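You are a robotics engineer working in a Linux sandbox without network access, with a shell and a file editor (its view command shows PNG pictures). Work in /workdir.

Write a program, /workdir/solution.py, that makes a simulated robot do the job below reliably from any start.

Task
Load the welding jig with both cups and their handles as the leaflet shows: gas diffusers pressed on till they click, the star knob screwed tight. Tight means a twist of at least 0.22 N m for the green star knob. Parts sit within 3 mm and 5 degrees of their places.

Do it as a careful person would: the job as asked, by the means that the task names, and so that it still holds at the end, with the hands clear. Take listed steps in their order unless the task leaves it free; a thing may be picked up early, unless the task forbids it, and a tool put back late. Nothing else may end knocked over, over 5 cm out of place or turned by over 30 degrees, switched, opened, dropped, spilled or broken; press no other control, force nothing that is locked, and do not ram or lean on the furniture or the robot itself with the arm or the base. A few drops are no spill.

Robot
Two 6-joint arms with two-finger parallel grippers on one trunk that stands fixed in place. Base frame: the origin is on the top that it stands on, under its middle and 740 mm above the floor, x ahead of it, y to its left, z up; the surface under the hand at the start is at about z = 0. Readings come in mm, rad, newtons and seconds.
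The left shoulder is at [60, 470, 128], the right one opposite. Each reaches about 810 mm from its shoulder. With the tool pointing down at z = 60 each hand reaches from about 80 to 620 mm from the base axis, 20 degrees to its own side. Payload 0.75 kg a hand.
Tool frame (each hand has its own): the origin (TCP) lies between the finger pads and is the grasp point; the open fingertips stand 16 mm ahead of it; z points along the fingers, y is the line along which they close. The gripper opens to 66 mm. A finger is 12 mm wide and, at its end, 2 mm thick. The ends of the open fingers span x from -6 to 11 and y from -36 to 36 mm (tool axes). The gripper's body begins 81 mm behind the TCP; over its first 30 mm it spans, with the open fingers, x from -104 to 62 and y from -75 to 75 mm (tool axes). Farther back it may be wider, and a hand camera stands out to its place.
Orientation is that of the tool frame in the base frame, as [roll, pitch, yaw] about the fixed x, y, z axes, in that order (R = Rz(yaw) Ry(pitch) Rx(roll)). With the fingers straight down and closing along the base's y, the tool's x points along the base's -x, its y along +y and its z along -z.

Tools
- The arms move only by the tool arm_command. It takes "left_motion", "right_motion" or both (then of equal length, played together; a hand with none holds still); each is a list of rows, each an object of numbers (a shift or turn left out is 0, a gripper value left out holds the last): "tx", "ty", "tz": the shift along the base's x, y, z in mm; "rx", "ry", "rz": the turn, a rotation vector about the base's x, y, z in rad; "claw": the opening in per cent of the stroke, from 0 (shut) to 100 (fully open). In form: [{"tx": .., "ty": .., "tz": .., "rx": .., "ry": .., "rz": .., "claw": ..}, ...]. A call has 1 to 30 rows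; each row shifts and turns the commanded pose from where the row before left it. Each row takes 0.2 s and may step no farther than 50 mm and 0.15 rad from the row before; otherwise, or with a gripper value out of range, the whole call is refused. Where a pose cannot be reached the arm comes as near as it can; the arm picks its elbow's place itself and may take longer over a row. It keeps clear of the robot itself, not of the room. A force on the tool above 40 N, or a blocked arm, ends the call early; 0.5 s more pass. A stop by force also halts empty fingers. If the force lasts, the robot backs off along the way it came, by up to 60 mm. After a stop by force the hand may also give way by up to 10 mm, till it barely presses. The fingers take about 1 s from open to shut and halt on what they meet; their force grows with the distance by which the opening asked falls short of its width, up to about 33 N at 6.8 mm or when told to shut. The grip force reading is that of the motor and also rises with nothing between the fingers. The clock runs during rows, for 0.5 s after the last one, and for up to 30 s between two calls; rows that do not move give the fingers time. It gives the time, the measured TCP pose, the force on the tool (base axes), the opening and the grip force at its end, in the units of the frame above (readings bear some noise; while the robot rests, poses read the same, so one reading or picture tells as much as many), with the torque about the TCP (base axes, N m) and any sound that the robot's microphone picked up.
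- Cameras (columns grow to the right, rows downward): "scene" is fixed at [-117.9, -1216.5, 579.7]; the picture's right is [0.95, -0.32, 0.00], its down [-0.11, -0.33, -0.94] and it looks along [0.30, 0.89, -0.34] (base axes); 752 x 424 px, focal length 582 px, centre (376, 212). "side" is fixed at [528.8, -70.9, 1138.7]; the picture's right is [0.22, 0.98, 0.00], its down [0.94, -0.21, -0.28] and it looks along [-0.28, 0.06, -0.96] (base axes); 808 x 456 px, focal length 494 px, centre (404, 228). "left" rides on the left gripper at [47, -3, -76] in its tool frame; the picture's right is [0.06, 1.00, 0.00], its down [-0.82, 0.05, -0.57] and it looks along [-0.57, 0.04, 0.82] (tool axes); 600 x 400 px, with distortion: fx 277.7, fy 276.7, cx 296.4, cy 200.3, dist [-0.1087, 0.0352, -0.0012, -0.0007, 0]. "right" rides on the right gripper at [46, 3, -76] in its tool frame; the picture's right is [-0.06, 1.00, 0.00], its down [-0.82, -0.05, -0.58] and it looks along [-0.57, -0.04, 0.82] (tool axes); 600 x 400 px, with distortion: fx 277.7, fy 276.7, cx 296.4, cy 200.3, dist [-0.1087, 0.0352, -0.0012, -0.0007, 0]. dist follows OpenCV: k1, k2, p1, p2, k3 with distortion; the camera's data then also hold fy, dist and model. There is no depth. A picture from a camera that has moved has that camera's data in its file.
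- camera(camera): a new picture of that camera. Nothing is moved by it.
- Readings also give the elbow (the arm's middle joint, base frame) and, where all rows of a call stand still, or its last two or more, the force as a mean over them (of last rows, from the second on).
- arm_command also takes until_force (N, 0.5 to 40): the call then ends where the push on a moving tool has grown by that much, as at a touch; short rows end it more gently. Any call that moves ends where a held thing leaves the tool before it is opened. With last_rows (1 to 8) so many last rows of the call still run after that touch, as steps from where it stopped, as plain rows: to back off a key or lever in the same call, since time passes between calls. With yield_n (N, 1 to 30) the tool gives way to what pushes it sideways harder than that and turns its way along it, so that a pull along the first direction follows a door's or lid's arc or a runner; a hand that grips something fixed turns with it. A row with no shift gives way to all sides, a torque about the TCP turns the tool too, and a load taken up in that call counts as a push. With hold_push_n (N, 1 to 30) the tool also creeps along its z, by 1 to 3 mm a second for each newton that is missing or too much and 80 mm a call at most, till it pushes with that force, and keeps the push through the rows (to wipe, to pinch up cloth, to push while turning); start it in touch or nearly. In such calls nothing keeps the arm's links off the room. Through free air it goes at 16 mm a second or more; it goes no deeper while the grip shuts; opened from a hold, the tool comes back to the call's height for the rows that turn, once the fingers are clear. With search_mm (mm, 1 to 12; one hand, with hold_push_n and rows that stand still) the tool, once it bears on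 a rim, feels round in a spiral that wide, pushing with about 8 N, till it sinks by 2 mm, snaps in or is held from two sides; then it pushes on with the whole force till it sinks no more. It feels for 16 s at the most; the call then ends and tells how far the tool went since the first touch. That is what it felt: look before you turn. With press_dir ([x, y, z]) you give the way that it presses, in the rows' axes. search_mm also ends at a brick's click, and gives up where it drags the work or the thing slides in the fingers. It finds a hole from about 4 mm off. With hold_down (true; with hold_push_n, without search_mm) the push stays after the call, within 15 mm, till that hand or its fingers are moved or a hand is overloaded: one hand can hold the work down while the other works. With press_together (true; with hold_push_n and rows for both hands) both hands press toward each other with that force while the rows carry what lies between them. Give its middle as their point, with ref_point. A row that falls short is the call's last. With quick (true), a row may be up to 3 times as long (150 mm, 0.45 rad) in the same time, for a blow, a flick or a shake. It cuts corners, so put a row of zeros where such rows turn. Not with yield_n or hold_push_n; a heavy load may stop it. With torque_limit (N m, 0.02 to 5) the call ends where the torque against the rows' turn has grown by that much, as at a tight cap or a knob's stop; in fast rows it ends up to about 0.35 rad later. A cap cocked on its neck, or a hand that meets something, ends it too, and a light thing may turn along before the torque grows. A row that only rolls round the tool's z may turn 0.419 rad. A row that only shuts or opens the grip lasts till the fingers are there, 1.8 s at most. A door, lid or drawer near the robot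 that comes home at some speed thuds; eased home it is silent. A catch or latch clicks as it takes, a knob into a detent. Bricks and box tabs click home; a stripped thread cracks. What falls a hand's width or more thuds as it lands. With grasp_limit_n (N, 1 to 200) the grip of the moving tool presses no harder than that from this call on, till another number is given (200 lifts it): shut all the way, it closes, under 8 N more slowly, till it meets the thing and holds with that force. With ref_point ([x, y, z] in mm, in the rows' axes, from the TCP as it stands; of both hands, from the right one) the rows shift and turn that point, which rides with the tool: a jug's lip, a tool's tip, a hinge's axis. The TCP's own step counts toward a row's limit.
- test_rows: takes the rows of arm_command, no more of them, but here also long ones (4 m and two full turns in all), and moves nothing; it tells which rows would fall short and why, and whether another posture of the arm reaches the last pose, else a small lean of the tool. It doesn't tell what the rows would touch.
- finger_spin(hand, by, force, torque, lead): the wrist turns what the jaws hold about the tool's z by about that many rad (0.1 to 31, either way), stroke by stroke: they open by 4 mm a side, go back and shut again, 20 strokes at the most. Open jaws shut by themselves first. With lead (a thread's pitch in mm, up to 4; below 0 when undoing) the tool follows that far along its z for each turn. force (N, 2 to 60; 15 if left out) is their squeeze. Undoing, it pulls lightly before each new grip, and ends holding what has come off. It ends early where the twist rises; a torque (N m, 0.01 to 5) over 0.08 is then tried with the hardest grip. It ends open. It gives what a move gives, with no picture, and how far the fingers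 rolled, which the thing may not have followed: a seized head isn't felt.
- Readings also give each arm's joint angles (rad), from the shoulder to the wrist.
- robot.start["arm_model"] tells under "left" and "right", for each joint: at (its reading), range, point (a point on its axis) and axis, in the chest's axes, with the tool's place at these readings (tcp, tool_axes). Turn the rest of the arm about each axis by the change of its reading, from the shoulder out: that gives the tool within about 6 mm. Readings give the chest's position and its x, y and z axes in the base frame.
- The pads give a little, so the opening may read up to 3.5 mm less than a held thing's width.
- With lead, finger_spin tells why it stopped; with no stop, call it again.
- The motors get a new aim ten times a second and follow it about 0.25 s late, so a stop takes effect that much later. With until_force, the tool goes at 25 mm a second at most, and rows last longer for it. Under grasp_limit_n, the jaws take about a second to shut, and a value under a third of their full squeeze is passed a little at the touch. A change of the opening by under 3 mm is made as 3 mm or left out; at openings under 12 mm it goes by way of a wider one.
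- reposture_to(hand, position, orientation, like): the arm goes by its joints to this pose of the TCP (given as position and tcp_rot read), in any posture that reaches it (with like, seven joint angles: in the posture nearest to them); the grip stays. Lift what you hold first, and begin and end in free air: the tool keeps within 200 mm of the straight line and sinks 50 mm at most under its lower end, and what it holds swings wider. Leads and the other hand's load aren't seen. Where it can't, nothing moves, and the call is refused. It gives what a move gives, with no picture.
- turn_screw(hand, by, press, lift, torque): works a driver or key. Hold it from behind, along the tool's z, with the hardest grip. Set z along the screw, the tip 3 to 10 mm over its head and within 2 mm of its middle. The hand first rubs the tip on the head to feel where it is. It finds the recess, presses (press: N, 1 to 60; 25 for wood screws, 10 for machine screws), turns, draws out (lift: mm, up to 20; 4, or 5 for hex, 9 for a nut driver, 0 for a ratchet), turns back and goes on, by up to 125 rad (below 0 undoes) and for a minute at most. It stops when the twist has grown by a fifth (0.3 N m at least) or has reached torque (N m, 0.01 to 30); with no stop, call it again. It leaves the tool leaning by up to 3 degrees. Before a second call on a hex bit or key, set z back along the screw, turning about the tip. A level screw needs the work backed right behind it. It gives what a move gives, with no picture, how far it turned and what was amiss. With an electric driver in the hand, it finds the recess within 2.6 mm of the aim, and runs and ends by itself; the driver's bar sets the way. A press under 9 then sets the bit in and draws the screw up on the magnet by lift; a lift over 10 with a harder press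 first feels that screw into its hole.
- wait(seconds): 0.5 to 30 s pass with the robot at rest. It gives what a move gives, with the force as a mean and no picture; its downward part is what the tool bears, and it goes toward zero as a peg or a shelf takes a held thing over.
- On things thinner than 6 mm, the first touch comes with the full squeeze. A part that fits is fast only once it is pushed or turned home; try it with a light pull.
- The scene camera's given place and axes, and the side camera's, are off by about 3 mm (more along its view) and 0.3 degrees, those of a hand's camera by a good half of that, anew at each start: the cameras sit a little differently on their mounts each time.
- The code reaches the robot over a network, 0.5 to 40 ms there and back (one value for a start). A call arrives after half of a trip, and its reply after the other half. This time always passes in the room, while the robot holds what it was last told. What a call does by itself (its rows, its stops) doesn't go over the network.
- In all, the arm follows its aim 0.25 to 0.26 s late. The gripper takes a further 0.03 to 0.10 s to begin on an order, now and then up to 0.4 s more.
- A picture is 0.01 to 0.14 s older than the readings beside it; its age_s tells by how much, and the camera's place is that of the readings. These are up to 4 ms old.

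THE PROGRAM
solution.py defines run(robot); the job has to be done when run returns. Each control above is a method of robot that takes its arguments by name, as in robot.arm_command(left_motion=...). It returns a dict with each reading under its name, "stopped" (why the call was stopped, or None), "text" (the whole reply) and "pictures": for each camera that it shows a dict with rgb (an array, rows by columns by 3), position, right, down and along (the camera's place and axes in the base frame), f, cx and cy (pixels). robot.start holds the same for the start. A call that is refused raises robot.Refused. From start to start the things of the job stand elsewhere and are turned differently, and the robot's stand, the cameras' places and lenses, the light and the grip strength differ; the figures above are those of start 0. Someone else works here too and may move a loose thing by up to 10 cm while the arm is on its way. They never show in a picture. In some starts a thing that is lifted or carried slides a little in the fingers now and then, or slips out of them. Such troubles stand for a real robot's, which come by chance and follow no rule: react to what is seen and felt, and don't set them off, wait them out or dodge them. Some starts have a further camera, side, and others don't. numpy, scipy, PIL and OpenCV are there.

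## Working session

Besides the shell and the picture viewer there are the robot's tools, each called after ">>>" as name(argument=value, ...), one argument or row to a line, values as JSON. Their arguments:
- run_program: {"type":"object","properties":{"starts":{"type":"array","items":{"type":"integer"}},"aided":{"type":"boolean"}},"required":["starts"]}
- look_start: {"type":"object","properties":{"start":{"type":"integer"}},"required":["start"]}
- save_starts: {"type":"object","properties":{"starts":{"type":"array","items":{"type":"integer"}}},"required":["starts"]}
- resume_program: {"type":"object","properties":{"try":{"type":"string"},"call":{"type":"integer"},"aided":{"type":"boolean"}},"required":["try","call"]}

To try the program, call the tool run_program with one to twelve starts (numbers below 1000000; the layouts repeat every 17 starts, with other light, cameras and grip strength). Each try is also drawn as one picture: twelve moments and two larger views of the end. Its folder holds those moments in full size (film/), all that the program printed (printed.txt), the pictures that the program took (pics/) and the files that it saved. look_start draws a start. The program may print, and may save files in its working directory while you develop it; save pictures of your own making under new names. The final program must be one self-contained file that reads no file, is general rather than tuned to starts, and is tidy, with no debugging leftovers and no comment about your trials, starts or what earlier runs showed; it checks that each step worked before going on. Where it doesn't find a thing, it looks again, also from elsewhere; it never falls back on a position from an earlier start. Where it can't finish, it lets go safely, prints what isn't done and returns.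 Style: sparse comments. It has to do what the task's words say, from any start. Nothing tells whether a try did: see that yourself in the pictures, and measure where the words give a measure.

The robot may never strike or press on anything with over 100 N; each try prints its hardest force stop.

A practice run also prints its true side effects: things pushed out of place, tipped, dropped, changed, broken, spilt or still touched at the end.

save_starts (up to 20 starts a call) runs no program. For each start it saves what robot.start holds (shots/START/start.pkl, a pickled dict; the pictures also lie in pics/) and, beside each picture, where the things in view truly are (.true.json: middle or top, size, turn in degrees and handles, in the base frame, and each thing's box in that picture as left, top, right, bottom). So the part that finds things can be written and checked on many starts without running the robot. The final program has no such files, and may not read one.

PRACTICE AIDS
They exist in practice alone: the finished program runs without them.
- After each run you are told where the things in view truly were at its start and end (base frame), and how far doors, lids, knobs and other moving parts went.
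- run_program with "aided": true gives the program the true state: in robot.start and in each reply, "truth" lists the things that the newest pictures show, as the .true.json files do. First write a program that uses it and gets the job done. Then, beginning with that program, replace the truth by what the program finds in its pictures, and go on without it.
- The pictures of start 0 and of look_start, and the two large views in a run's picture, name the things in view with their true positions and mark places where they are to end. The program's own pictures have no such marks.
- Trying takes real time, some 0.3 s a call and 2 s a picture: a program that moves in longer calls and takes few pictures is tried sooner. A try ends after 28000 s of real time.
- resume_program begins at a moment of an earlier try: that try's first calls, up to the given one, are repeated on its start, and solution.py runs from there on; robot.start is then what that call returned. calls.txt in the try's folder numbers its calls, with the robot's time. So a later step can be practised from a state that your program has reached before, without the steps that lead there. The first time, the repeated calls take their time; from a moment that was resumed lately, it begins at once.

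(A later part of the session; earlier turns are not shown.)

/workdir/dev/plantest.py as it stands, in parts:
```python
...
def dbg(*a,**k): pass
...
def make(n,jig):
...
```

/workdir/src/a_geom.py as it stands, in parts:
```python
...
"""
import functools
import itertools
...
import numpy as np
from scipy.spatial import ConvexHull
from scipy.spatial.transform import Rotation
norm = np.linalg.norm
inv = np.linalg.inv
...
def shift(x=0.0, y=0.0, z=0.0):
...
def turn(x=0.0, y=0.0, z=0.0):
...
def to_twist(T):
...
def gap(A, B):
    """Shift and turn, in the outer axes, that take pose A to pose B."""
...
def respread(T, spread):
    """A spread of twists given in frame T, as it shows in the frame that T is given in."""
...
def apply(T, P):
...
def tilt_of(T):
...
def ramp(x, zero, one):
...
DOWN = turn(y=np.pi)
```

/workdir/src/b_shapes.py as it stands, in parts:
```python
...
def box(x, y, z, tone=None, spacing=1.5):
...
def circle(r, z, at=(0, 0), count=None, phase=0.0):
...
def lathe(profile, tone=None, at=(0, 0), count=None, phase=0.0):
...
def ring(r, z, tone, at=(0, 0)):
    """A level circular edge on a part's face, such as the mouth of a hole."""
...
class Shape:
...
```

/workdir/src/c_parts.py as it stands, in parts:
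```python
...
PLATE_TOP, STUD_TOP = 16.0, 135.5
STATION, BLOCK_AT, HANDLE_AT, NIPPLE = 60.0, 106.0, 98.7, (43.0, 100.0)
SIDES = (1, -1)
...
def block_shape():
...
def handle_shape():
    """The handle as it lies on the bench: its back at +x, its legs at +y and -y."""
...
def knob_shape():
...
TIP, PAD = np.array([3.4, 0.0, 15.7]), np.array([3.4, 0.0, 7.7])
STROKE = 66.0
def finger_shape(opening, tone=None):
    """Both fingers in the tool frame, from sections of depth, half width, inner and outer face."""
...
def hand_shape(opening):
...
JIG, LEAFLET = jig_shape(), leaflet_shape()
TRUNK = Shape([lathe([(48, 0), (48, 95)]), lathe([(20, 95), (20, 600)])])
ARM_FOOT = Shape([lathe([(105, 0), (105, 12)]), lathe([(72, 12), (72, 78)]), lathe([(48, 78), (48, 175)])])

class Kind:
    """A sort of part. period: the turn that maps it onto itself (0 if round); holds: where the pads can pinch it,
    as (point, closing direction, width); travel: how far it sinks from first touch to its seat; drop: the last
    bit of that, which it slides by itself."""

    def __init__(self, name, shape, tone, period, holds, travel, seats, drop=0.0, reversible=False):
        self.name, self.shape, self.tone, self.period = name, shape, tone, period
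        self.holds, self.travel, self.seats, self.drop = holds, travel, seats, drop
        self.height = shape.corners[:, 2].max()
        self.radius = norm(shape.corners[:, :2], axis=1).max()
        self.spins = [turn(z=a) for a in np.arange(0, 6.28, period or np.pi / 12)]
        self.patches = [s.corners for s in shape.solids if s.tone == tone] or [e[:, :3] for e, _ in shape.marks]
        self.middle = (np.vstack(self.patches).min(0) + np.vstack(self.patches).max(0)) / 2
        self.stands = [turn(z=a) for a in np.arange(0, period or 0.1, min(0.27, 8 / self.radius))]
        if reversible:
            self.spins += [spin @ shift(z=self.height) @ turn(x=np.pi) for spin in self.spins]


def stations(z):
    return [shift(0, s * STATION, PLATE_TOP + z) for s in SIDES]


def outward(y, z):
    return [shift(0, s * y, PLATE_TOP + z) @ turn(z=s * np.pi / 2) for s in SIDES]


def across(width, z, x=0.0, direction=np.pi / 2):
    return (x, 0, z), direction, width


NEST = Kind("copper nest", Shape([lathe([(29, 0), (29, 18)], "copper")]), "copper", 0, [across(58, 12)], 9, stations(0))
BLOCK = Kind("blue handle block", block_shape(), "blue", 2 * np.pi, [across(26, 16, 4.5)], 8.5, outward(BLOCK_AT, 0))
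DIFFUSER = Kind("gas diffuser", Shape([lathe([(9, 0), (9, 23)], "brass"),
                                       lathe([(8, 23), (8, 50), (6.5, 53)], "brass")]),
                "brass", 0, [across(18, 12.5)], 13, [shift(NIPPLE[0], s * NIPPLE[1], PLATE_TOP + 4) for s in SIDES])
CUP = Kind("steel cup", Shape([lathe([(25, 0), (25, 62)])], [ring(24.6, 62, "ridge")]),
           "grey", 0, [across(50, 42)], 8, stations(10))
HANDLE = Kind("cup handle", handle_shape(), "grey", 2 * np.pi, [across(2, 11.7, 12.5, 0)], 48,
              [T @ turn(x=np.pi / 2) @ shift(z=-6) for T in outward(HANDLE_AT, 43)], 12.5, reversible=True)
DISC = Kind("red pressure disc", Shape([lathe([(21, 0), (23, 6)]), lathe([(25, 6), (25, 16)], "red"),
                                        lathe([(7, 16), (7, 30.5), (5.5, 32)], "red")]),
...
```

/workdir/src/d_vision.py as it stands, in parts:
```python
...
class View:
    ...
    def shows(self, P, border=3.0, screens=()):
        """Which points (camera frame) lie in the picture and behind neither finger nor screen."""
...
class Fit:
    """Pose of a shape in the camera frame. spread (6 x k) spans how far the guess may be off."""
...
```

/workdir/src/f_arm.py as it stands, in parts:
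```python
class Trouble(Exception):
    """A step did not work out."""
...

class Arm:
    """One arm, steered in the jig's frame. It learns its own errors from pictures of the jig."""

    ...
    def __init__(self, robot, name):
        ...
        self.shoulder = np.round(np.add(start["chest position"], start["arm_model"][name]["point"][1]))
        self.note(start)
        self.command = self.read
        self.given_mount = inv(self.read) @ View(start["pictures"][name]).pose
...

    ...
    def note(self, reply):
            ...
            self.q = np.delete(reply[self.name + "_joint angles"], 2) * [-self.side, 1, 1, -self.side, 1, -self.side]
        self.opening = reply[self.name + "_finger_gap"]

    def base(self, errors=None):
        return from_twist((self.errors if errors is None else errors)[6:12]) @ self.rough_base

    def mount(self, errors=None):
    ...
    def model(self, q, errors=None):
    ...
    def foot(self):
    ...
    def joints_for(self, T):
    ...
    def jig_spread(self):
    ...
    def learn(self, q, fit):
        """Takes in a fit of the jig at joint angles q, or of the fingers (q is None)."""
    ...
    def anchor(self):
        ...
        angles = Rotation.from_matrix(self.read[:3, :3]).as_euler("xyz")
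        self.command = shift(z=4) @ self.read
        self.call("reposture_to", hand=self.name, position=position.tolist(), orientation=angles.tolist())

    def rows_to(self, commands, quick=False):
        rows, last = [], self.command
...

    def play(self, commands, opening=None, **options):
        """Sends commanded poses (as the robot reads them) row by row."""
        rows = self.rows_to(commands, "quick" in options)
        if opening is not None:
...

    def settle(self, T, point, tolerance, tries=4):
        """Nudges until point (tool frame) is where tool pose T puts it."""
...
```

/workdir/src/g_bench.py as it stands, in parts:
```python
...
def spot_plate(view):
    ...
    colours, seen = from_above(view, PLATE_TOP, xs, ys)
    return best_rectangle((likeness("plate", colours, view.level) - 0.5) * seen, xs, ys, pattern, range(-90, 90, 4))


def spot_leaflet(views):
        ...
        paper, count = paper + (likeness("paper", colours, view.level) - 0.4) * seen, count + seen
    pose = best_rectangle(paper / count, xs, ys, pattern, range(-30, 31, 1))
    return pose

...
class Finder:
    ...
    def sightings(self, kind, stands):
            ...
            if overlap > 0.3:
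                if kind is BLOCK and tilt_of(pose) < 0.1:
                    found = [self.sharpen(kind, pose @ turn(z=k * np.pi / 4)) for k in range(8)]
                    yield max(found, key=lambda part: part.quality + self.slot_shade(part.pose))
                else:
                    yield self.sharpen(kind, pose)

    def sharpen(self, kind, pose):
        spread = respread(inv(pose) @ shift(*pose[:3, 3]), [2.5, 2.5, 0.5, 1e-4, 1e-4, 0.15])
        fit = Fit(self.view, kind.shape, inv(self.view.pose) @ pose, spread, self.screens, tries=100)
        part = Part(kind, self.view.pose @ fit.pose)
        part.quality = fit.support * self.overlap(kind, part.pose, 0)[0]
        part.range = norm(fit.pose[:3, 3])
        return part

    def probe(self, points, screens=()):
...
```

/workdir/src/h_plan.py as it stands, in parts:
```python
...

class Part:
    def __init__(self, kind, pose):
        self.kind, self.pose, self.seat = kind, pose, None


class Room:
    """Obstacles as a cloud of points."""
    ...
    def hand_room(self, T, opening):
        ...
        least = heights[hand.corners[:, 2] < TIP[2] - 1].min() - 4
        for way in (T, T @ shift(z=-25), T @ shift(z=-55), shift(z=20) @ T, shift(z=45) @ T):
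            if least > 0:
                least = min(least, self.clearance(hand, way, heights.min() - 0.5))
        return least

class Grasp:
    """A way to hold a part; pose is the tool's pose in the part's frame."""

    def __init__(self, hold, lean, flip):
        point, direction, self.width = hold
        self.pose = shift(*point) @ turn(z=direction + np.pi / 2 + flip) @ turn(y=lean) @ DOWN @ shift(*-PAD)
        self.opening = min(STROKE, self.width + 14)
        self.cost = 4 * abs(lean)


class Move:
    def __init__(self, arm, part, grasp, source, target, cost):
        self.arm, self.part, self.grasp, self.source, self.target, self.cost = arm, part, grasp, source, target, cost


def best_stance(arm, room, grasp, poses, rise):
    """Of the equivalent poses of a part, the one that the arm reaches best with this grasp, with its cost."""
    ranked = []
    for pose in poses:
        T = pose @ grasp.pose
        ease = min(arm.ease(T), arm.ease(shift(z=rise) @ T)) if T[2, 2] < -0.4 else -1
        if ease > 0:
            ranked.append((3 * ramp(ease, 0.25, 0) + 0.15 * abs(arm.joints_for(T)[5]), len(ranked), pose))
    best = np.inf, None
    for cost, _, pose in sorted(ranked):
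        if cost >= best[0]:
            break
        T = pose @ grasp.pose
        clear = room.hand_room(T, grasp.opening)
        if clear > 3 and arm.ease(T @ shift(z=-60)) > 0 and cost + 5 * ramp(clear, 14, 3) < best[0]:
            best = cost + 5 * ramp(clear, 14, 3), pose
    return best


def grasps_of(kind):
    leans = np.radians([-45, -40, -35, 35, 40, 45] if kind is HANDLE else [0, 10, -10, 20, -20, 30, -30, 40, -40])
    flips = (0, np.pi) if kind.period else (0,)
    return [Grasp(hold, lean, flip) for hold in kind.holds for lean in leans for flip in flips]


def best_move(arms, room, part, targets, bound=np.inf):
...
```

View /workdir/pics/s.png

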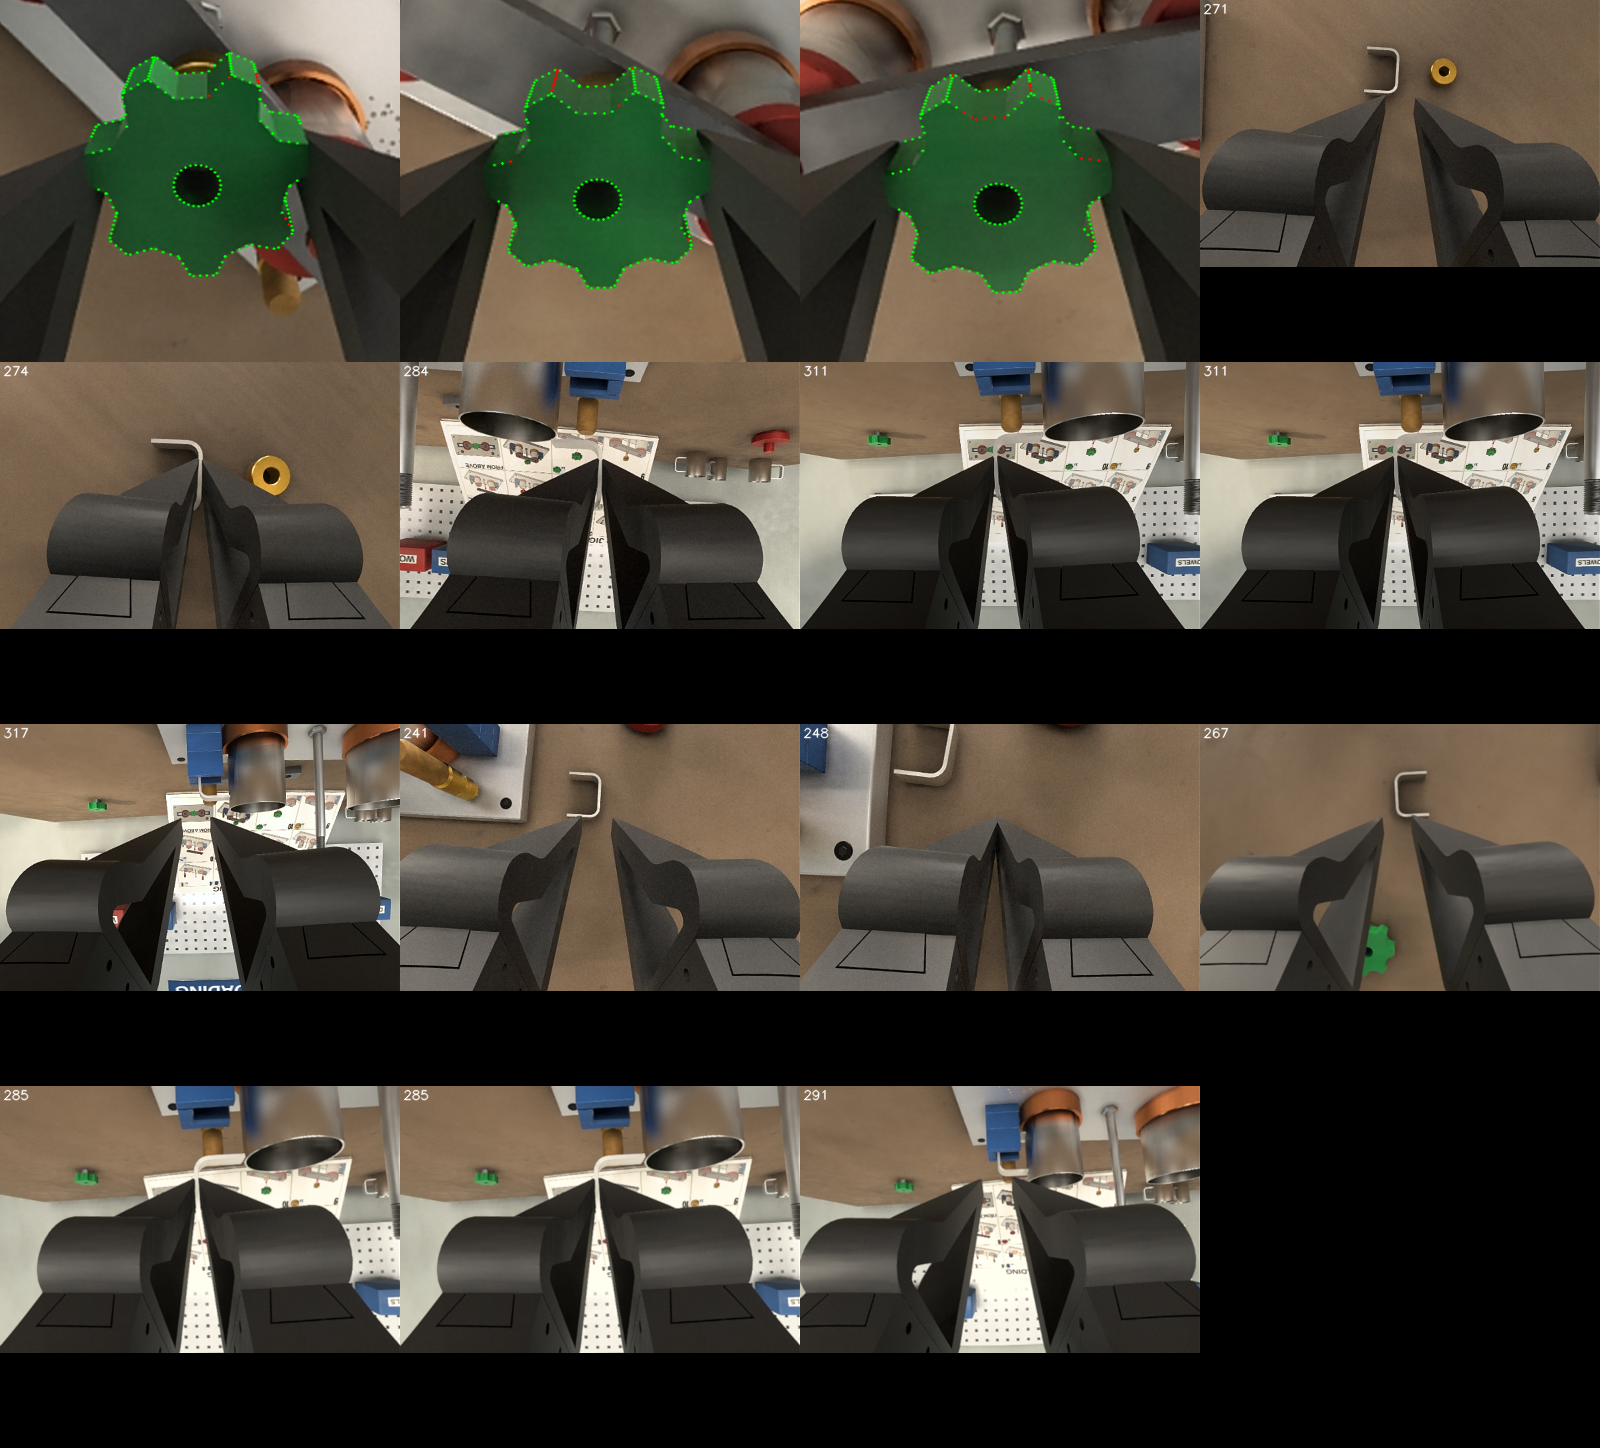

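```bash
cd /workdir && python3 - <<'E'
p='src/c_parts.py'; s=open(p).read()
s=s.replace("60.0, 106.0, 98.7,","60.0, 105.3, 98.7,")
s=s.replace("TRUNK = Shape([lathe([(48, 0), (48, 95)]), lathe([(20, 95), (20, 600)])])","TRUNK = Shape([lathe([(48, 0), (48, 60)]), lathe([(34, 60), (34, 100)]), lathe([(20, 100), (20, 600)])])\nMUG = Shape([lathe([(52, 0), (52, 62)])])")
a=s.index('class Kind:')
s=s[:a]+'''class Kind:
    """A sort of part.

    period: the turn that maps it onto itself (0 if round); holds: where the pads can pinch it, as (point, closing
    direction, width), the first being the one for seating it; touch and rest: its heights over the seat when it first
    meets its guide and when it is let go; detour: (shift, height) to pass a neighbour's rim on the way down.
    """

    def __init__(self, name, shape, tone, period, holds, seats, touch, rest=0.0, detour=(0, 0), reversible=False):
        self.name, self.shape, self.tone, self.period = name, shape, tone, period
        self.holds, self.seats, self.touch, self.rest, self.detour = holds, seats, touch, rest, detour
        self.height = shape.corners[:, 2].max()
        self.radius = norm(shape.corners[:, :2], axis=1).max()
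        self.patches = [s.corners for s in shape.solids if s.tone == tone] or [e[:, :3] for e, _ in shape.marks]
        self.middle = (np.vstack(self.patches).min(0) + np.vstack(self.patches).max(0)) / 2
        self.stands = [turn(z=a) for a in np.arange(0, period or 0.1, min(0.27, 8 / self.radius))]
        self.spins = [turn(z=a) for a in np.arange(0, 6.28, period or np.pi / 12)]
        if reversible:
            self.spins += [spin @ shift(z=self.height) @ turn(x=np.pi) for spin in self.spins]


class Part:
    def __init__(self, kind, pose, quality=1.0, distance=0.0):
        self.kind, self.pose, self.seated = kind, pose, False
        self.quality, self.distance = quality, distance


def stations(z):
    return [shift(0, s * STATION, z) for s in SIDES]


def outward(y, z):
    return [shift(0, s * y, z) @ turn(z=s * np.pi / 2) for s in SIDES]


def across(width, z, x=0.0, direction=np.pi / 2):
    return (x, 0, z), direction, width


NEST = Kind("copper nest", Shape([lathe([(29, 0), (29, 18)], "copper")]),
            "copper", 0, [across(58, 12)], stations(PLATE_TOP), 9)
BLOCK = Kind("blue handle block", block_shape(), "blue", 2 * np.pi, [across(26, 16, 4.5), across(30, 16, 0, 0)],
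             outward(BLOCK_AT, PLATE_TOP), 8.5, detour=(3, 18))
DIFFUSER = Kind("gas diffuser", Shape([lathe([(9, 0), (9, 23)], "brass"),
                                       lathe([(8, 23), (8, 50), (6.5, 53)], "brass")]),
                "brass", 0, [across(18, 12.5)], [shift(NIPPLE[0], s * NIPPLE[1], 21) for s in SIDES], 12)
CUP = Kind("steel cup", Shape([lathe([(25, 0), (25, 62)])], [ring(24.6, 62, "ridge")]),
           "grey", 0, [across(50, 42)], stations(26), 8)
HANDLE = Kind("cup handle", handle_shape(), "grey", 2 * np.pi, [across(2, 11.7, 12.5, 0), across(38, 11.3, 1)],
              [T @ turn(x=np.pi / 2) @ shift(z=-6) for T in outward(HANDLE_AT, 59.5)], 20.5, 10, (5, 47.5), True)
DISC = Kind("red pressure disc", Shape([lathe([(21, 0), (23, 6)]), lathe([(25, 6), (25, 16)], "red"),
                                        lathe([(7, 16), (7, 30.5), (5.5, 32)], "red")]),
            "red", 0, [across(14, 27.5)], stations(82), 6)
BAR = Kind("grey clamp bar", Shape([box((-80, 80), (-13, 13), (0, 12), "grey")],
                                   [ring(r, 12, "any", (x, 0)) for r, x in ((7.7, -60), (4.7, 0), (7.7, 60))]),
           "grey", np.pi, [across(26, 11.3)], [shift(z=98) @ turn(z=np.pi / 2)], STUD_TOP - 98, reversible=True)
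COLLAR = Kind("brass collar", Shape([lathe([(11, 0), (11, 12)], "brass")], [ring(4.5, 12, "dark")]),
              "brass", 0, [across(22, 11.3)], [shift(z=110)], STUD_TOP - 110, reversible=True)
KNOB = Kind("green star knob", knob_shape(), "green", 2 * np.pi / 7, [across(40, 20)], [shift(z=122)],
            STUD_TOP - 122, 7.3)
LEAFLET_ORDER = NEST, BLOCK, DIFFUSER, CUP, HANDLE, DISC, BAR, COLLAR, KNOB
THREAD_PITCH, TIGHT = 1.25, 0.42
'''
open(p,'w').write(s)

p='src/g_bench.py'; s=open(p).read()
s=s.replace('''        part = Part(kind, self.view.pose @ fit.pose)
        part.quality = fit.support * self.overlap(kind, part.pose, 0)[0]
        part.range = norm(fit.pose[:3, 3])
        return part
''','''        pose = self.view.pose @ fit.pose
        return Part(kind, pose, fit.support * self.overlap(kind, pose, 0)[0], norm(fit.pose[:3, 3]))
''').replace("part.range","part.distance")
s=s.replace('''                if kind is BLOCK and tilt_of(pose) < 0.1:
                    found = [self.sharpen(kind, pose @ turn(z=k * np.pi / 4)) for k in range(8)]
                    yield max(found, key=lambda part: part.quality + self.slot_shade(part.pose))
                else:
                    yield self.sharpen(kind, pose)

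''','''                yield self.identify(kind, pose)

    def identify(self, kind, pose):
        if kind is BLOCK and tilt_of(pose) < 0.1:
            found = [self.sharpen(kind, pose @ turn(z=k * np.pi / 4)) for k in range(8)]
            return max(found, key=lambda part: part.quality + 0.5 * self.slot_shade(part.pose))
        return self.sharpen(kind, pose)

''')
s=s.replace("    return best\n","    return best > 0.6\n").replace('''    pose = best_rectangle(paper / count, xs, ys, pattern, range(-30, 31, 1))
    return pose''','''    return best_rectangle(paper / count, xs, ys, pattern, range(-30, 31))''')
open(p,'w').write(s)

p='src/f_arm.py'; s=open(p).read()
s=s.replace('''        self.note(start)
''','''        self.sounds = ""
        self.note(start)
''').replace('''        self.opening = reply[self.name + "_finger_gap"]
''','''        self.opening = reply[self.name + "_finger_gap"]
        self.twist = -self.read[:3, 2] @ reply[self.name + "_torque"]
        self.sounds += str(reply.get("heard", ""))
''')
s=s.replace('''        self.command = shift(z=4) @ self.read
        self.call("reposture_to", hand=self.name, position=position.tolist(), orientation=angles.tolist())''','''        self.command, self.drift = shift(z=4) @ self.read, np.zeros(6)
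        self.call("reposture_to", hand=self.name, position=position.tolist(), orientation=angles.tolist(),
                  like=self.reply[self.name + "_joint angles"])''')
a=s.index('    def rows_to('); b=s.index('    def play(')
s=s[:a]+'''    def rows_to(self, commands):
        rows = []
        for last, command in zip([self.command, *commands], commands):
            step = gap(last, command)
            count = int(max(norm(step[:3]) / 49, norm(step[3:]) / 0.148)) + 1
            rows += [row(step / count) for _ in range(count)]
        return rows

'''+s[b:]
s=s.replace('rows = self.rows_to(commands, "quick" in options)','rows = self.rows_to(commands)')
s=s.replace('''class Arm:''','''def row(step):
    return dict(zip(("tx", "ty", "tz", "rx", "ry", "rz"), step.tolist()))


class Arm:''')
s=s.replace('''    def settle(''','''    def roll(self, angle, advance=0.0, **options):
        """Turns the hand about its own axis; tells whether it got all the way."""
        count, axis = int(abs(angle) / 0.41) + 1, self.command[:3, 2]
        rows = [row(np.r_[axis * advance, axis * angle] / count)] * count
        stopped = self.call("arm_command", **{self.name + "_motion": rows}, **options)["stopped"]
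        self.command = self.command_for(self.q, 0) if stopped else self.command @ shift(z=advance) @ turn(z=angle)
        return not stopped

    def allows(self, T, opening):
        """Whether the controller lets the hand come this near to the robot's own body."""
        to_foot, to_trunk = self.foot[:2] - T[:2, 3], self.base()[:2, 3] - T[:2, 3]
        if norm(to_foot) > 205 and norm(to_trunk) > 135:
            return True
        nearer = min(to_foot, to_trunk, key=norm)
        heading, _, _, _, _, roll = self.polar(T)
        path = [self.joints_for(P) for P in (self.from_polar(heading, 300, 220, roll=roll),
                                             shift(*(2 * nearer / norm(nearer))) @ T)]
        if path[1] is None:
            return False
        way = [self.command] + [self.command_for(q, 0) for q in [(self.q + path[0]) / 2, *path]]
        rows = [dict(row(gap(A, B)), claw=100 * opening / STROKE) for A, B in zip(way, way[1:])]
        return "body" not in self.robot.test_rows(**{self.name + "_motion": rows})["text"]

    def settle(''')
open(p,'w').write(s)

p='src/h_plan.py'; s=open(p).read()
s=s.replace('''class Part:
    def __init__(self, kind, pose):
        self.kind, self.pose, self.seat = kind, pose, None


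''','')
s=s.replace("for way in (T, T @ shift(z=-25), T @ shift(z=-55), shift(z=20) @ T, shift(z=45) @ T):","for back, up in (0, 0), (25, 0), (55, 0), (0, 20), (0, 45), (HOVER, 35):").replace("self.clearance(hand, way, heights","self.clearance(hand, shift(z=up) @ T @ shift(z=-back), heights")
s=s.replace("class Room:","HOVER = 70.0\n\n\nclass Room:")
a=s.index('class Grasp:')
s=s[:a]+'''class Grasp:
    """A way to hold a part; pose is the tool's pose in the part's frame."""

    def __init__(self, hold, lean, flip):
        point, direction, self.width = hold
        self.pose = shift(*point) @ turn(z=direction + np.pi / 2 + flip) @ turn(y=lean) @ DOWN @ shift(*-PAD)
        self.opening = min(STROKE, self.width + 14)
        self.cost = 4 * abs(lean)


@functools.lru_cache(None)
def grasps_of(kind, seating):
    flips = (0, np.pi) if kind.period else (0,)
    if kind is HANDLE and seating:
        # The handle is taken lying and seated on end, so the hand leans half of that turn; it is pinched
        # a little toward its upper leg, and best with the camera above it.
        grasps = []
        for lean, flip in itertools.product(np.radians([-50, -45, -40, -35, 35, 40, 45, 50]), flips):
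            grasp = Grasp(kind.holds[0], lean, flip)
            grasp.pose = shift(y=-2.5 * np.sign(grasp.pose[1, 2])) @ grasp.pose
            grasp.cost = 3 * abs(abs(lean) - 0.7) + 1.5 * (grasp.pose[2, 0] > 0)
            grasps.append(grasp)
    else:
        grasps = [Grasp(hold, lean, flip) for hold in kind.holds[:1 if seating else None]
                  for lean in np.radians(range(-40, 41, 10)) for flip in flips]
    return sorted(grasps, key=lambda grasp: grasp.cost)


Move = collections.namedtuple("Move", "cost arm grasp part source target seating")
NO_MOVE = Move(np.inf, *[None] * 6)


def cheapest(moves):
    return min(moves, key=lambda move: move.cost, default=NO_MOVE)


class Planner:
    """Finds how to take one part to a seat, if need be by way of a free spot on the bench."""

    def __init__(self, arms, room, part, seats):
        self.arms, self.room, self.part, self.kind = arms, room, part, part.kind
        self.seats = [shift(z=self.kind.rest) @ seat for seat in seats]

    def stance(self, arm, grasp, poses, rise=30, bound=np.inf):
        """Of the equivalent poses of the part, the one that the arm reaches best with this grasp, and its cost."""
        ranked = []
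        for pose in (pose @ spin for pose in poses for spin in self.kind.spins):
            T = pose @ grasp.pose
            if T[2, 2] < -0.4 and arm.ease(T) > 0:
                ease = min(arm.ease(P) for P in (T, shift(z=rise) @ T, T @ shift(z=-HOVER)))
                if ease > 0:
                    ranked.append((3 * ramp(ease, 0.25, 0) + 0.15 * abs(arm.joints_for(T)[5]), len(ranked), pose))
        best = np.inf, None
        for cost, _, pose in sorted(ranked):
            if cost >= bound:
                break
            clear = self.room.hand_room(pose @ grasp.pose, grasp.opening)
            cost += 5 * ramp(clear, 14, 3)
            if clear > 3 and cost < bound and arm.allows(pose @ grasp.pose, grasp.opening):
                best, bound = (cost, pose), cost
        return best

    @functools.lru_cache(None)
    def taking(self, arm, grasp):
        return self.stance(arm, grasp, [self.part.pose])

    @functools.lru_cache(None)
    def seating(self, arm, grasp):
        return self.stance(arm, grasp, self.seats, max(self.kind.touch, self.kind.detour[1]) - self.kind.rest + 15)

    def direct(self):
        best = NO_MOVE
        for grasp, arm in itertools.product(grasps_of(self.kind, True), self.arms):
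            if grasp.cost < best.cost and grasp.cost + self.taking(arm, grasp)[0] < best.cost:
                (first, source), (second, target) = self.taking(arm, grasp), self.seating(arm, grasp)
                best = cheapest([best, Move(grasp.cost + first + second, arm, grasp, self.part, source, target, True)])
        return best

    def ways(self, arm, seating):
        end = self.seating if seating else self.taking
        ways = [(grasp.cost + end(arm, grasp)[0], grasp) for grasp in grasps_of(self.kind, seating)]
        return sorted((way for way in ways if way[0] < np.inf), key=lambda way: way[0])

    def leg(self, arm, ways, pose, bound):
        """The cheapest of these ways that also works with the part at pose."""
        best = np.inf, None, None
        for cost, grasp in ways:
            if cost < bound:
                more, stance = self.stance(arm, grasp, [pose], bound=bound - cost)
                if cost + more < bound:
                    best, bound = (cost + more, grasp, stance), cost + more
        return best

    def free_spots(self, arms):
        left, right = (arm.foot[:2] for arm in self.arms)
        ahead = (left - right)[::-1] * [1, -1] / norm(left - right)
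        spots = np.array([right + t * (left - right) + d * ahead for t in np.linspace(0, 1, 95) for d in range(0, 420, 8)])
        clear = cKDTree(self.room.points[:, :2]).query(spots)[0] - self.kind.radius
        reach = np.array([norm(spots - arm.foot[:2], axis=1) for arm in arms])
        cost = (ramp(reach, 380, 700).sum(0) * 4 + ramp(reach, 280, 150).sum(0) * 3 + 3 * ramp(clear, 70, 10)
                + norm(spots - self.part.pose[:2, 3], axis=1) / 1000)
        chosen = []
        for k in np.argsort(cost):
            if len(chosen) < 8 and clear[k] > 13 and all(norm(spots[k] - spot) > 45 for spot in chosen):
                chosen.append(spots[k])
        return chosen

    def relay(self, bound=np.inf):
        """The first of two moves, after which the part lies better for one of the arms."""
        best, extra = NO_MOVE, 3.0
        for first, second in itertools.product(self.arms, repeat=2):
            takes, gives = self.ways(first, False), self.ways(second, True)
            for spot in self.free_spots({first, second}) if takes and gives else ():
                for stand in self.kind.stands[::2]:
                    if extra + takes[0][0] + gives[0][0] + 1 < bound:
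                        pose = shift(*spot) @ stand
                        onward = extra + self.leg(second, gives, pose, bound - extra - takes[0][0])[0]
                        cost, grasp, target = self.leg(first, takes, pose, min(bound, 99) - onward)
                        if cost + onward < bound:
                            bound = cost + onward
                            best = Move(bound, first, grasp, self.part, self.taking(first, grasp)[1], target, False)
        return best
'''
open(p,'w').write(s)
p='src/a_geom.py'; s=open(p).read()
s=s.replace("import functools","import collections\nimport functools").replace("import ConvexHull","import ConvexHull, cKDTree")
open(p,'w').write(s)
E
cat > src/i_job.py <<'E'
# ---------------------------------------------------------------- the job

# heading, radius and height of the hand about the left shoulder
SURVEY = (0.1, 200, 290), (-0.65, 200, 290), (-1.35, 200, 290), (-1.35, 390, 280), (-0.95, 430, 270), \
         (-0.5, 400, 280), (-0.05, 390, 280)


class Job:
    def __init__(self, robot):
        self.robot = robot
        self.arms = [Arm(robot, name) for name in ("left", "right")]
        self.parts, self.scenery = [], []
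        self.held = None
        self.tight = False

    # ---- surroundings

    def things(self, without=None):
        """(shape, pose) of all that is known to stand on the bench."""
        trunk = np.mean([arm.base()[:2, 3] for arm in self.arms], axis=0)
        things = [(JIG, np.eye(4)), (TRUNK, shift(*trunk)), *((ARM_FOOT, shift(*arm.foot[:2])) for arm in self.arms)]
        return things + self.scenery + [(part.kind.shape, part.pose) for part in self.parts if part is not without]

    def screens(self, view, without=None):
        return [(part.kind.shape, inv(view.pose) @ part.pose) for part in self.parts if part is not without]

    def finder(self, view, without=None):
        return Finder(view, [(shape, inv(view.pose) @ pose) for shape, pose in self.things(without)])

    def missing(self, kind):
        return len(kind.seats) - sum(part.kind is kind for part in self.parts)

    def open_seats(self, kind):
        taken = [part.pose for part in self.parts if part.kind is kind and part.seated]
        return [seat for seat in kind.seats if all(norm(gap(seat, pose)[:2]) > 30 for pose in taken)]

    def nearest_arm(self, point):
        return min(self.arms, key=lambda arm: norm(arm.foot[:2] - point[:2]))

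    # ---- moving about

    def travel(self, arm, goal, opening=None):
        """Goes to the goal over the top of everything."""
        room, start = Room(self.things(self.held)), arm.pose
        bodies = [(hand_shape(round(max(arm.opening, opening or 0))), np.eye(4))]
        bodies += [(self.held.kind.shape, self.held.in_hand)] if self.held else []
        hang = max(T[2, 3] - apply(T @ at, shape.corners)[:, 2].min() for shape, at in bodies for T in (start, goal))
        for height in np.arange(85, 330, 20) + hang:
            path = arm.arc(start, goal, height)
            crossing = [T for T in path if T[2, 3] > height - 1]
            if all(room.clearance(shape, T @ at) > 17 for T in crossing for shape, at in bodies):
                break
        arm.glide(path, opening=opening)

    def park(self, arm):
        arm.trim = np.eye(4)
        spot = arm.from_polar(0.0, 210, 290)
        if norm(gap(arm.pose, spot)[:3]) > 30:
            self.travel(arm, spot)

    def make_way(self, arm):
        for other in self.arms:
            if other is not arm:
                self.park(other)

    # ---- looking

    def look(self, arm):
        """A picture whose pose is made exact by the jig, where that shows."""
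        arm.trim = np.eye(4)
        view = arm.look()
        if self.held:
            self.held.pose = arm.pose @ self.held.in_hand
        fit = Fit(view, JIG, inv(view.pose), arm.jig_spread(), self.screens(view), tries=600)
        dbg('jig', arm.name, fit.support, fit.length, to_twist(inv(arm.pose) @ inv(fit.pose) @ inv(arm.mount())))
        if fit.support > 0.75 and fit.length > 150:
            arm.learn(arm.q, fit)
            view.pose = inv(fit.pose)
            arm.trim = inv(arm.model(arm.q)) @ view.pose @ inv(arm.mount())
        dbg('view', view.pose, arm.gain, arm.level, arm.mount(), arm.opening, arm.base())
        return view

    def calibrate(self, arm):
        view = arm.look()
        balance(arm, view)
        arm.rough_base = inv(spot_plate(view))
        view = self.look(arm)
        view.screens = []
        fingers = Fit(view, finger_shape(arm.opening, "any"), inv(arm.mount()), [1.5, 1.5, 2, 0.002, 0.002, 0.002])
        if fingers.support > 0.6:
            arm.learn(None, fingers)
        heading, radius = arm.polar(shift(0, arm.side * 110) @ DOWN)[:2]
        for z, inward, roll in (200, 0, 0), (200, 0, 1.3), (190, 0, -1.3), (150, -0.5, 0):
            goal = arm.within_reach(np.array([heading, radius + 80 * inward, z, 0, inward, roll * arm.side]))
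            arm.glide(arm.arc(arm.pose, goal, 200))
            self.look(arm)
        arm.glide(arm.arc(arm.pose, arm.from_polar(0.0, 210, 290), 200))

    def survey(self, roll=0.0):
        views = []
        for arm in self.arms:
            self.make_way(arm)
            self.park(arm)
            for heading, radius, z in SURVEY:
                goal = arm.within_reach(np.array([heading * arm.side, radius, z, 0, 0, roll * arm.side]))
                arm.glide(arm.arc(arm.pose, goal, 0), opening=STROKE)
                views.append(self.look(arm))
                dbg('survey')
        return views

    def take_stock(self, views):
        """Adds those parts to the known ones that were missing and show in these pictures."""
        finders = [self.finder(view) for view in views]
        for kind in filter(self.missing, LEAFLET_ORDER):
            for part in gather(finders, kind, kind.stands):
                dbg('seen', kind.name, part.quality, part.pose)
                if kind is CUP and has_handle(finders, part.pose):
                    self.scenery.append((MUG, part.pose))
                elif self.missing(kind) and part.quality > 0.42:
                    self.parts.append(part)

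    def search(self, point):
        """Looks for what is missing, first round the point and then all over the bench."""
        arm, views = self.nearest_arm(point), []
        self.make_way(arm)
        heading, radius = arm.polar(shift(*point[:2]) @ DOWN)[:2]
        for roll in 0, 1.5, -1.5:
            goal = arm.within_reach(np.array([heading, np.clip(radius - 30, 200, 500), 230, 0, 0, roll]))
            self.travel(arm, goal, STROKE)
            views.append(self.look(arm))
            self.take_stock(views)
            if not any(map(self.missing, LEAFLET_ORDER)):
                return
        self.take_stock(views + self.survey())

    def refit(self, view, part, pose, spread):
        fit = Fit(view, part.kind.shape, inv(view.pose) @ pose, spread, self.screens(view, part))
        dbg('fit', part.kind.name, fit.support, fit.length, fit.pose, gap(pose, view.pose @ fit.pose), fit.score)
        return fit

    def look_in_hand(self, arm):
        part, view = self.held, self.look(arm)
        near, far = (self.refit(view, part, arm.pose @ part.in_hand, respread(inv(part.in_hand) @ shift(*PAD), spread))
                     for spread in ([1, 0.4, 1, 0.02, 0.04, 0.03], [4, 0.4, 4, 0.02, 0.16, 0.03]))
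        fit = far if far.support > near.support + 0.15 else near
        if fit.support > 0.55:
            part.pose, part.in_hand = view.pose @ fit.pose, arm.mount() @ fit.pose

    # ---- taking a part and putting it down

    def pick(self, move):
        arm, part, grasp, kind = move.arm, move.part, move.grasp, move.part.kind
        self.travel(arm, move.source @ grasp.pose @ shift(z=-HOVER), grasp.opening)
        view = self.look(arm)
        finder = Finder(view, self.screens(view, part))
        guess = finder.overlap(kind, move.source, 12)[1]
        fits = [self.refit(view, part, pose, [3, 3, 1, 0.003, 0.003, 0.1 if kind.period else 1e-4])
                for pose in (move.source, guess)]
        fit = max(fits, key=lambda fit: fit.score)
        part.pose = view.pose @ fit.pose
        dbg('hover', finder.overlap(kind, part.pose, 0)[0], finder.slot_shade(part.pose))
        if fit.support < 0.55 or kind is BLOCK and finder.slot_shade(part.pose) < 0:
            raise Trouble(f"the {kind.name} does not lie as it did")
        T = part.pose @ grasp.pose
        arm.line(shift(z=1.5) @ T, step=15)
        arm.settle(T, PAD, 1.2)
        arm.grip(0)
        dbg('grip', part.kind.name, arm.opening, gap(arm.pose, T))
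        if not grasp.fits(arm.opening):
            raise Trouble(f"the {kind.name} is not between the fingers")
        part.in_hand = inv(arm.pose) @ part.pose
        part.in_hand[1, 3] -= apply(part.in_hand @ grasp.pose, PAD)[1]
        self.held = part
        arm.line(shift(z=25) @ arm.pose, step=12)
        self.look_in_hand(arm)

    def set_down(self, arm, pose):
        part = self.held
        self.travel(arm, shift(z=15) @ pose @ inv(part.in_hand))
        self.look_in_hand(arm)
        arm.line(shift(z=-1.5) @ pose @ inv(part.in_hand), step=4, free=False)
        part.pose = pose

    def let_go(self, move):
        arm = move.arm
        arm.grip(move.grasp.opening)
        self.held = None
        if move.seating and move.part.kind is HANDLE:
            arm.line(shift(*(-18 * arm.pose[:2, 2])) @ arm.pose, step=4)
        arm.line(arm.pose @ shift(z=5 - HOVER), step=15)

    # ---- seating it

    def insert(self, move):
        arm, part, kind = move.arm, move.part, move.part.kind
        seat = shift(z=-kind.rest) @ move.target

        def tool(height):
            return shift(z=height) @ seat @ inv(part.in_hand)

        def height():
            return (arm.pose @ part.in_hand)[2, 3] - seat[2, 3]

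        def sink(aim, enough):
            arm.line(tool(aim), step=4, free=False)
            for radius in 0.8, 1.5, 2.2:
                dbg('sink', aim, gap(seat, arm.pose @ part.in_hand))
                if height() < enough:
                    break
                arm.glide([shift(*xyz) @ tool(aim) for xyz in circle(radius, 0, count=8)] + [tool(aim)], free=False)
            return height() < enough

        aside = shift(*seat[:3, 0] * kind.detour[0])
        self.travel(arm, aside @ tool(max(kind.touch + 15, kind.detour[1] + 10)))
        self.look_in_hand(arm)
        arm.line(aside @ tool(kind.touch + 5), step=8)
        arm.sounds = ""
        for _ in range(3):
            self.look_in_hand(arm)
            arm.settle(tool(kind.touch + 3), part.in_hand[:3, 3], 0.7)
            dbg('over', gap(seat, arm.pose @ part.in_hand))
            if sink(kind.touch - 5.5, kind.touch - 3):
                sink(kind.rest - 1.5, kind.rest + 2.5)
                self.look_in_hand(arm)
                dbg('down', gap(seat, arm.pose @ part.in_hand))
                if height() < kind.touch - 3:
                    break
            arm.line(shift(z=kind.touch + 6 - height()) @ arm.pose, step=4)
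        else:
            raise Trouble(f"the {kind.name} does not go onto its seat")
        if kind is DIFFUSER:
            self.press(arm, tool(0), 20)
        part.pose = seat

    def press(self, arm, T, hardest):
        """Pushes down at tool pose T, ever harder, until something snaps home."""
        for push in range(8, hardest + 1, 4):
            if arm.clicked or norm(gap(T, arm.pose)[:2]) > 4:
                break
            arm.load = -push
            arm.glide([T], free=False)
            dbg('press', push, gap(T, arm.pose), arm.reply[arm.name + '_ft_force'], arm.sounds)
        arm.load = 0
        arm.follow([arm.q], free=False)

    def press_on_top(self, move):
        arm = move.arm
        T = shift(z=DIFFUSER.height - apply(move.grasp.pose, TIP)[2]) @ move.target @ move.grasp.pose
        arm.grip(0)
        arm.line(shift(z=5) @ T, step=8)
        arm.settle(shift(z=3) @ T, TIP, 1.0)
        self.press(arm, T, 32)
        arm.line(shift(z=25) @ T, step=8)
        arm.grip(move.grasp.opening)

    def check_seat(self, arm, part):
        view, kind = self.look(arm), part.kind
        fit = self.refit(view, part, shift(z=kind.rest * (kind is KNOB)) @ part.pose, [1.5, 1.5, 3, 0.04, 0.04, 0.04])
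        dbg('check', kind.name, fit.support, gap(part.pose, view.pose @ fit.pose))
        if fit.support < 0.4:
            raise Trouble(f"the {kind.name} is not in its seat")
        if kind is DIFFUSER and not arm.clicked:
            raise Trouble("the gas diffuser has not clicked")
        part.seated = True

    def tighten(self):
        knob = next(part for part in self.parts if part.kind is KNOB)
        arm = self.nearest_arm(np.zeros(2))
        self.make_way(arm)
        grips = [knob.pose @ spin @ shift(z=26) @ DOWN for spin in KNOB.spins]
        T = min((T for T in grips if arm.ease(shift(z=40) @ T) > 0), key=lambda T: arm.joints_for(T)[5])
        stroke = (2.9 - arm.joints_for(T)[5]) // KNOB.period * KNOB.period
        advance, height = stroke / (2 * np.pi) * THREAD_PITCH, KNOB.rest
        self.travel(arm, shift(z=40) @ T, 56)
        arm.line(shift(z=height) @ T, step=10)
        for _ in range(14):
            arm.settle(shift(z=max(height, 0)) @ T, np.zeros(3), 1.0)
            start = arm.q[5]
            arm.grip(0)
            whole = arm.roll(stroke, advance, torque_limit=0.2)
            dbg('stroke', whole, arm.q[5], arm.twist, arm.opening, height)
            while (not whole or arm.twist > 0.2) and arm.twist < TIGHT and arm.q[5] < 2.85 and arm.opening > 35:
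                arm.roll(0.1)
                dbg('twist', arm.q[5], arm.twist, arm.opening)
            self.tight = arm.twist >= TIGHT
            height -= advance * (arm.q[5] - start) / stroke
            arm.grip(56)
            if self.tight:
                break
            arm.roll(start - arm.q[5])
        arm.line(shift(z=45) @ arm.pose, step=10)
        self.look(arm)

    # ---- the whole of it

    def carry_out(self, move):
        arm, part = move.arm, move.part
        dbg('move', part.kind.name, arm.name, move.cost, move.seating, move.grasp.pose, move.source, move.target)
        self.make_way(arm)
        try:
            self.pick(move)
            if move.seating:
                self.insert(move)
            else:
                self.set_down(arm, move.target)
            self.let_go(move)
            if move.seating:
                if part.kind is DIFFUSER and not arm.clicked:
                    self.press_on_top(move)
                self.check_seat(arm, part)
        except Trouble as trouble:
            print(trouble)
            dbg('trouble', str(trouble))
            self.recover(move)

    def recover(self, move):
        arm, part = move.arm, move.part
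        arm.load = 0
        if self.held and move.grasp.fits(arm.opening):
            self.set_down(arm, move.source)
        self.held = None
        self.parts.remove(part)
        point = apply(arm.pose, PAD)
        arm.grip(move.grasp.opening)
        if point[2] < 100 and arm.ease(arm.pose @ shift(z=-50)) > 0:
            arm.line(arm.pose @ shift(z=-50), step=15)
        arm.anchor()
        self.search(point)

    def next_move(self, kind):
        planners = [Planner(self.arms, Room(self.things(part)), part, self.open_seats(kind))
                    for part in self.parts if part.kind is kind and not part.seated]
        move = cheapest(planner.direct() for planner in planners)
        if move.cost > 6:
            move = cheapest([move, *(planner.relay(move.cost) for planner in planners)])
        return move

    def load(self, kind):
        for _ in range(6 * len(kind.seats)):
            move = self.next_move(kind)
            if move.cost == np.inf:
                break
            self.carry_out(move)
            if not self.open_seats(kind):
                return
        raise Trouble(f"found no way to seat the {kind.name}")

    def work(self):
        for arm in self.arms:
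            arm.anchor()
            arm.glide(arm.arc(arm.pose, shift(255, arm.side * 250, 280) @ turn(z=-arm.side * np.pi / 2) @ DOWN, 0))
        for arm in self.arms:
            self.calibrate(arm)
        views = self.survey()
        self.scenery.append((LEAFLET, spot_leaflet(views)))
        self.take_stock(views)
        if any(map(self.missing, LEAFLET_ORDER)):
            self.take_stock(views + self.survey(1.5))
        for kind in LEAFLET_ORDER:
            self.load(kind)
        self.tighten()


def run(robot):
    job = Job(robot)
    try:
        job.work()
    except Trouble as trouble:
        print(trouble)
    for arm in job.arms:
        job.park(arm)
    robot.camera(camera='scene')
E
python3 - <<'E'
p='/workdir/src/h_plan.py'; s=open(p).read()
s=s.replace('''        self.cost = 4 * abs(lean)
''','''        self.cost = 4 * abs(lean)

    def fits(self, opening):
        return max(self.width - 4, 0.2) < opening < self.width + 2.5
''')
open(p,'w').write(s)
E
cat > dev/plantest2.py <<'E'
from plantest import *
JIGS=[(310,-50),(309,-101),(206,2),(258,0),(257,51),(259,-96),(260,-55),(307,-51),(310,47),(305,-49),(311,-103),(259,-97),(258,-50),(310,-152),(208,50),(262,99),(209,52)]
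def fake_allows(s,T,o):
    return norm((T@shift(z=-120))[:2,3]-s.foot[:2])+norm(T[:2,3]-s.foot[:2])>300
if __name__=='__main__':
  Arm.allows=fake_allows
  for n in map(int,sys.argv[1:]):
    job=make(n,JIGS[n]); job.scenery=[(LEAFLET,job.leaflet)] if job.leaflet is not None else []; t=time.time(); out=[]
    for kind in LEAFLET_ORDER:
        o=kind.name.split()[-1][:2]+':'
        for k in range(5):
            if not job.open_seats(kind): break
            m=job.next_move(kind)
            if m.cost==np.inf: o+=' XXX' if not job.missing(kind) else ' ?'; break
            o+=' %s%.1f'%(m.arm.name[0],m.cost)+('' if m.seating else '>(%d,%d)'%tuple(m.target[:2,3]))
            m.part.pose=shift(z=-kind.rest*m.seating)@m.target; m.part.seated=m.seating
        out.append(o)
    a=job.nearest_arm(np.zeros(2))
    print('%2d'%n,' '.join(out),'%.2f'%max(a.ease(shift(z=188)@s@DOWN) for s in KNOB.spins),'%.0fs'%(time.time()-t))
E
cd dev; export OMP_NUM_THREADS=1 OPENBLAS_NUM_THREADS=1; python3 plantest2.py 0 1 2 3 4 5 6 7 8 > /tmp/a & python3 plantest2.py 9 10 11 12 13 14 15 16 > /tmp/b; wait; cat /tmp/a /tmp/b
```

```text
 0 ne: r0.9 l1.0 bl: l1.9 r4.2 di: r1.6 l1.7 cu: l0.1 r0.1 ha: r1.9 l5.1>(-194,140) r1.8 di: r0.0 l0.3 ba: r1.8 co: l1.7 kn: r0.1 0.51 11s
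 1 ne: r0.7 r1.1 bl: r0.2 l4.7>(-201,191) r0.9 di: r1.6 l2.6 cu: r0.1 l0.8 ha: r1.9 l5.1>(-193,191) r1.7 di: r0.0 r3.8 ba: r0.1 co: l2.5 kn: r0.1 0.61 9s
 2 ne: r1.0 l1.0 bl: l2.7 l8.0>(-146,188) l0.9 di: r1.7 l1.8 cu: l0.1 r0.1 ha: r2.8 l4.4 di: r0.0 l0.0 ba: r0.1 co: l3.0 kn: r0.1 0.51 12s
 3 ne: l1.0 r1.4 bl: r0.7 l0.7 di: r1.7 l1.9 cu: r0.1 l0.1 ha: l1.9 r4.3 di: r0.0 l0.0 ba: l0.2 co: l0.2 kn: r0.7 0.36 7s
 4 ne: l0.9 r4.3>(-157,39) l1.0 bl: r0.5 r4.3>(-157,39) l0.6 di: l1.7 r1.8 cu: r0.1 l0.1 ha: l2.4 r6.1 di: l0.0 r0.0 ba: l0.2 co: l0.2 kn: r1.7 0.58 12s
 5 ne: r0.8 l4.7>(-167,-24) r0.9 bl: r0.1 r0.7 di: r1.6 l1.8 cu: r0.1 l0.8 ha: r3.4 l7.0 di: r0.0 r0.7 ba: r0.2 co: l1.8 kn: l1.6 0.65 10s
 6 ne: r0.9 r2.4 bl: r0.5 l0.7 di: r1.7 l1.7 cu: l0.1 r0.1 ha: r1.9 l6.3 di: l0.0 r0.0 ba: r0.1 co: l0.9 kn: r0.1 0.58 7s
 7 ne: r0.9 l4.2>(-207,161) r1.2 bl: l0.4 r2.6 di: r1.7 l1.8 cu: l0.1 r0.8 ha: r3.4 l5.2>(-191,141) r1.8 di: r0.0 l0.3 ba: r2.1 co: l1.8 kn: r0.0 0.52 11s
 8 ne: l0.9 r1.0 bl: l0.5 r2.4 di: r1.7 l1.7 cu: r0.1 l0.1 ha: l2.8 r5.2>(-194,-137) l1.8 di: l0.0 r0.2 ba: l0.2 co: l0.2 kn: r1.5 0.51 8s
 9 ne: l1.0 r1.1 bl: r0.5 l4.3 di: r1.6 l1.7 cu: r0.1 l0.1 ha: r1.9 l5.2>(-189,139) r1.8 di: r0.0 l0.2 ba: r0.2 co: l1.8 kn: r0.0 0.52 11s
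10 ne: r0.7 r4.1 bl: r0.3 r3.8 di: r1.6 l2.8 cu: r0.1 l0.8 ha: r1.9 l5.2>(-195,193) r1.7 di: r0.0 r2.1 ba: r1.8 co: r0.2 kn: r0.1 0.61 11s
11 ne: r0.8 l4.9>(-167,-23) r0.9 bl: r0.2 r4.1 di: r1.6 l1.8 cu: r0.7 r1.5 ha: r3.2 l9.7 di: l0.7 r0.8 ba: r0.1 co: l1.8 kn: r0.0 0.65 13s
12 ne: r0.9 r3.4 bl: r0.6 l0.8 di: r1.7 l2.1 cu: l0.1 r0.8 ha: r3.2 l6.0 di: r0.0 l0.9 ba: r0.1 co: r0.2 kn: r0.0 0.57 8s
13 ne: r0.7 l4.3>(-194,62) r0.9 bl: r0.4 l3.9>(-178,191) r0.6 di: r1.6 l4.9>(-218,242) r1.9 cu: r0.1 l1.5 ha: l3.7 r5.2>(78,-238) r1.8 di: r0.0 r1.4 ba: l3.4 co: r1.6 kn: r0.1 0.67 12s
14 ne: l0.8 l2.3 bl: l0.2 r7.3>(-132,-130) l0.5 di: r1.7 l1.7 cu: r0.0 l0.1 ha: l3.2 r4.1 di: l0.0 r1.5 ba: l0.2 co: l0.3 kn: r0.8 0.61 7s
15 ne: l0.8 r4.7>(-162,11) l0.9 bl: l0.8 r4.4>(-154,-9) l0.6 di: l1.7 r1.7 cu: l0.1 r0.8 ha: l5.1>(126,220) l1.9 r7.6 di: l0.0 r0.7 ba: r2.3 co: l0.3 kn: r2.1 0.65 19s
16 ne: l0.8 l2.0 bl: l0.2 r4.5>(-149,68) l0.7 di: r1.7 l1.7 cu: r0.0 l0.1 ha: l1.9 r5.2 di: r0.0 l0.0 ba: l0.1 co: l0.2 kn: r1.0 0.61 10s
```

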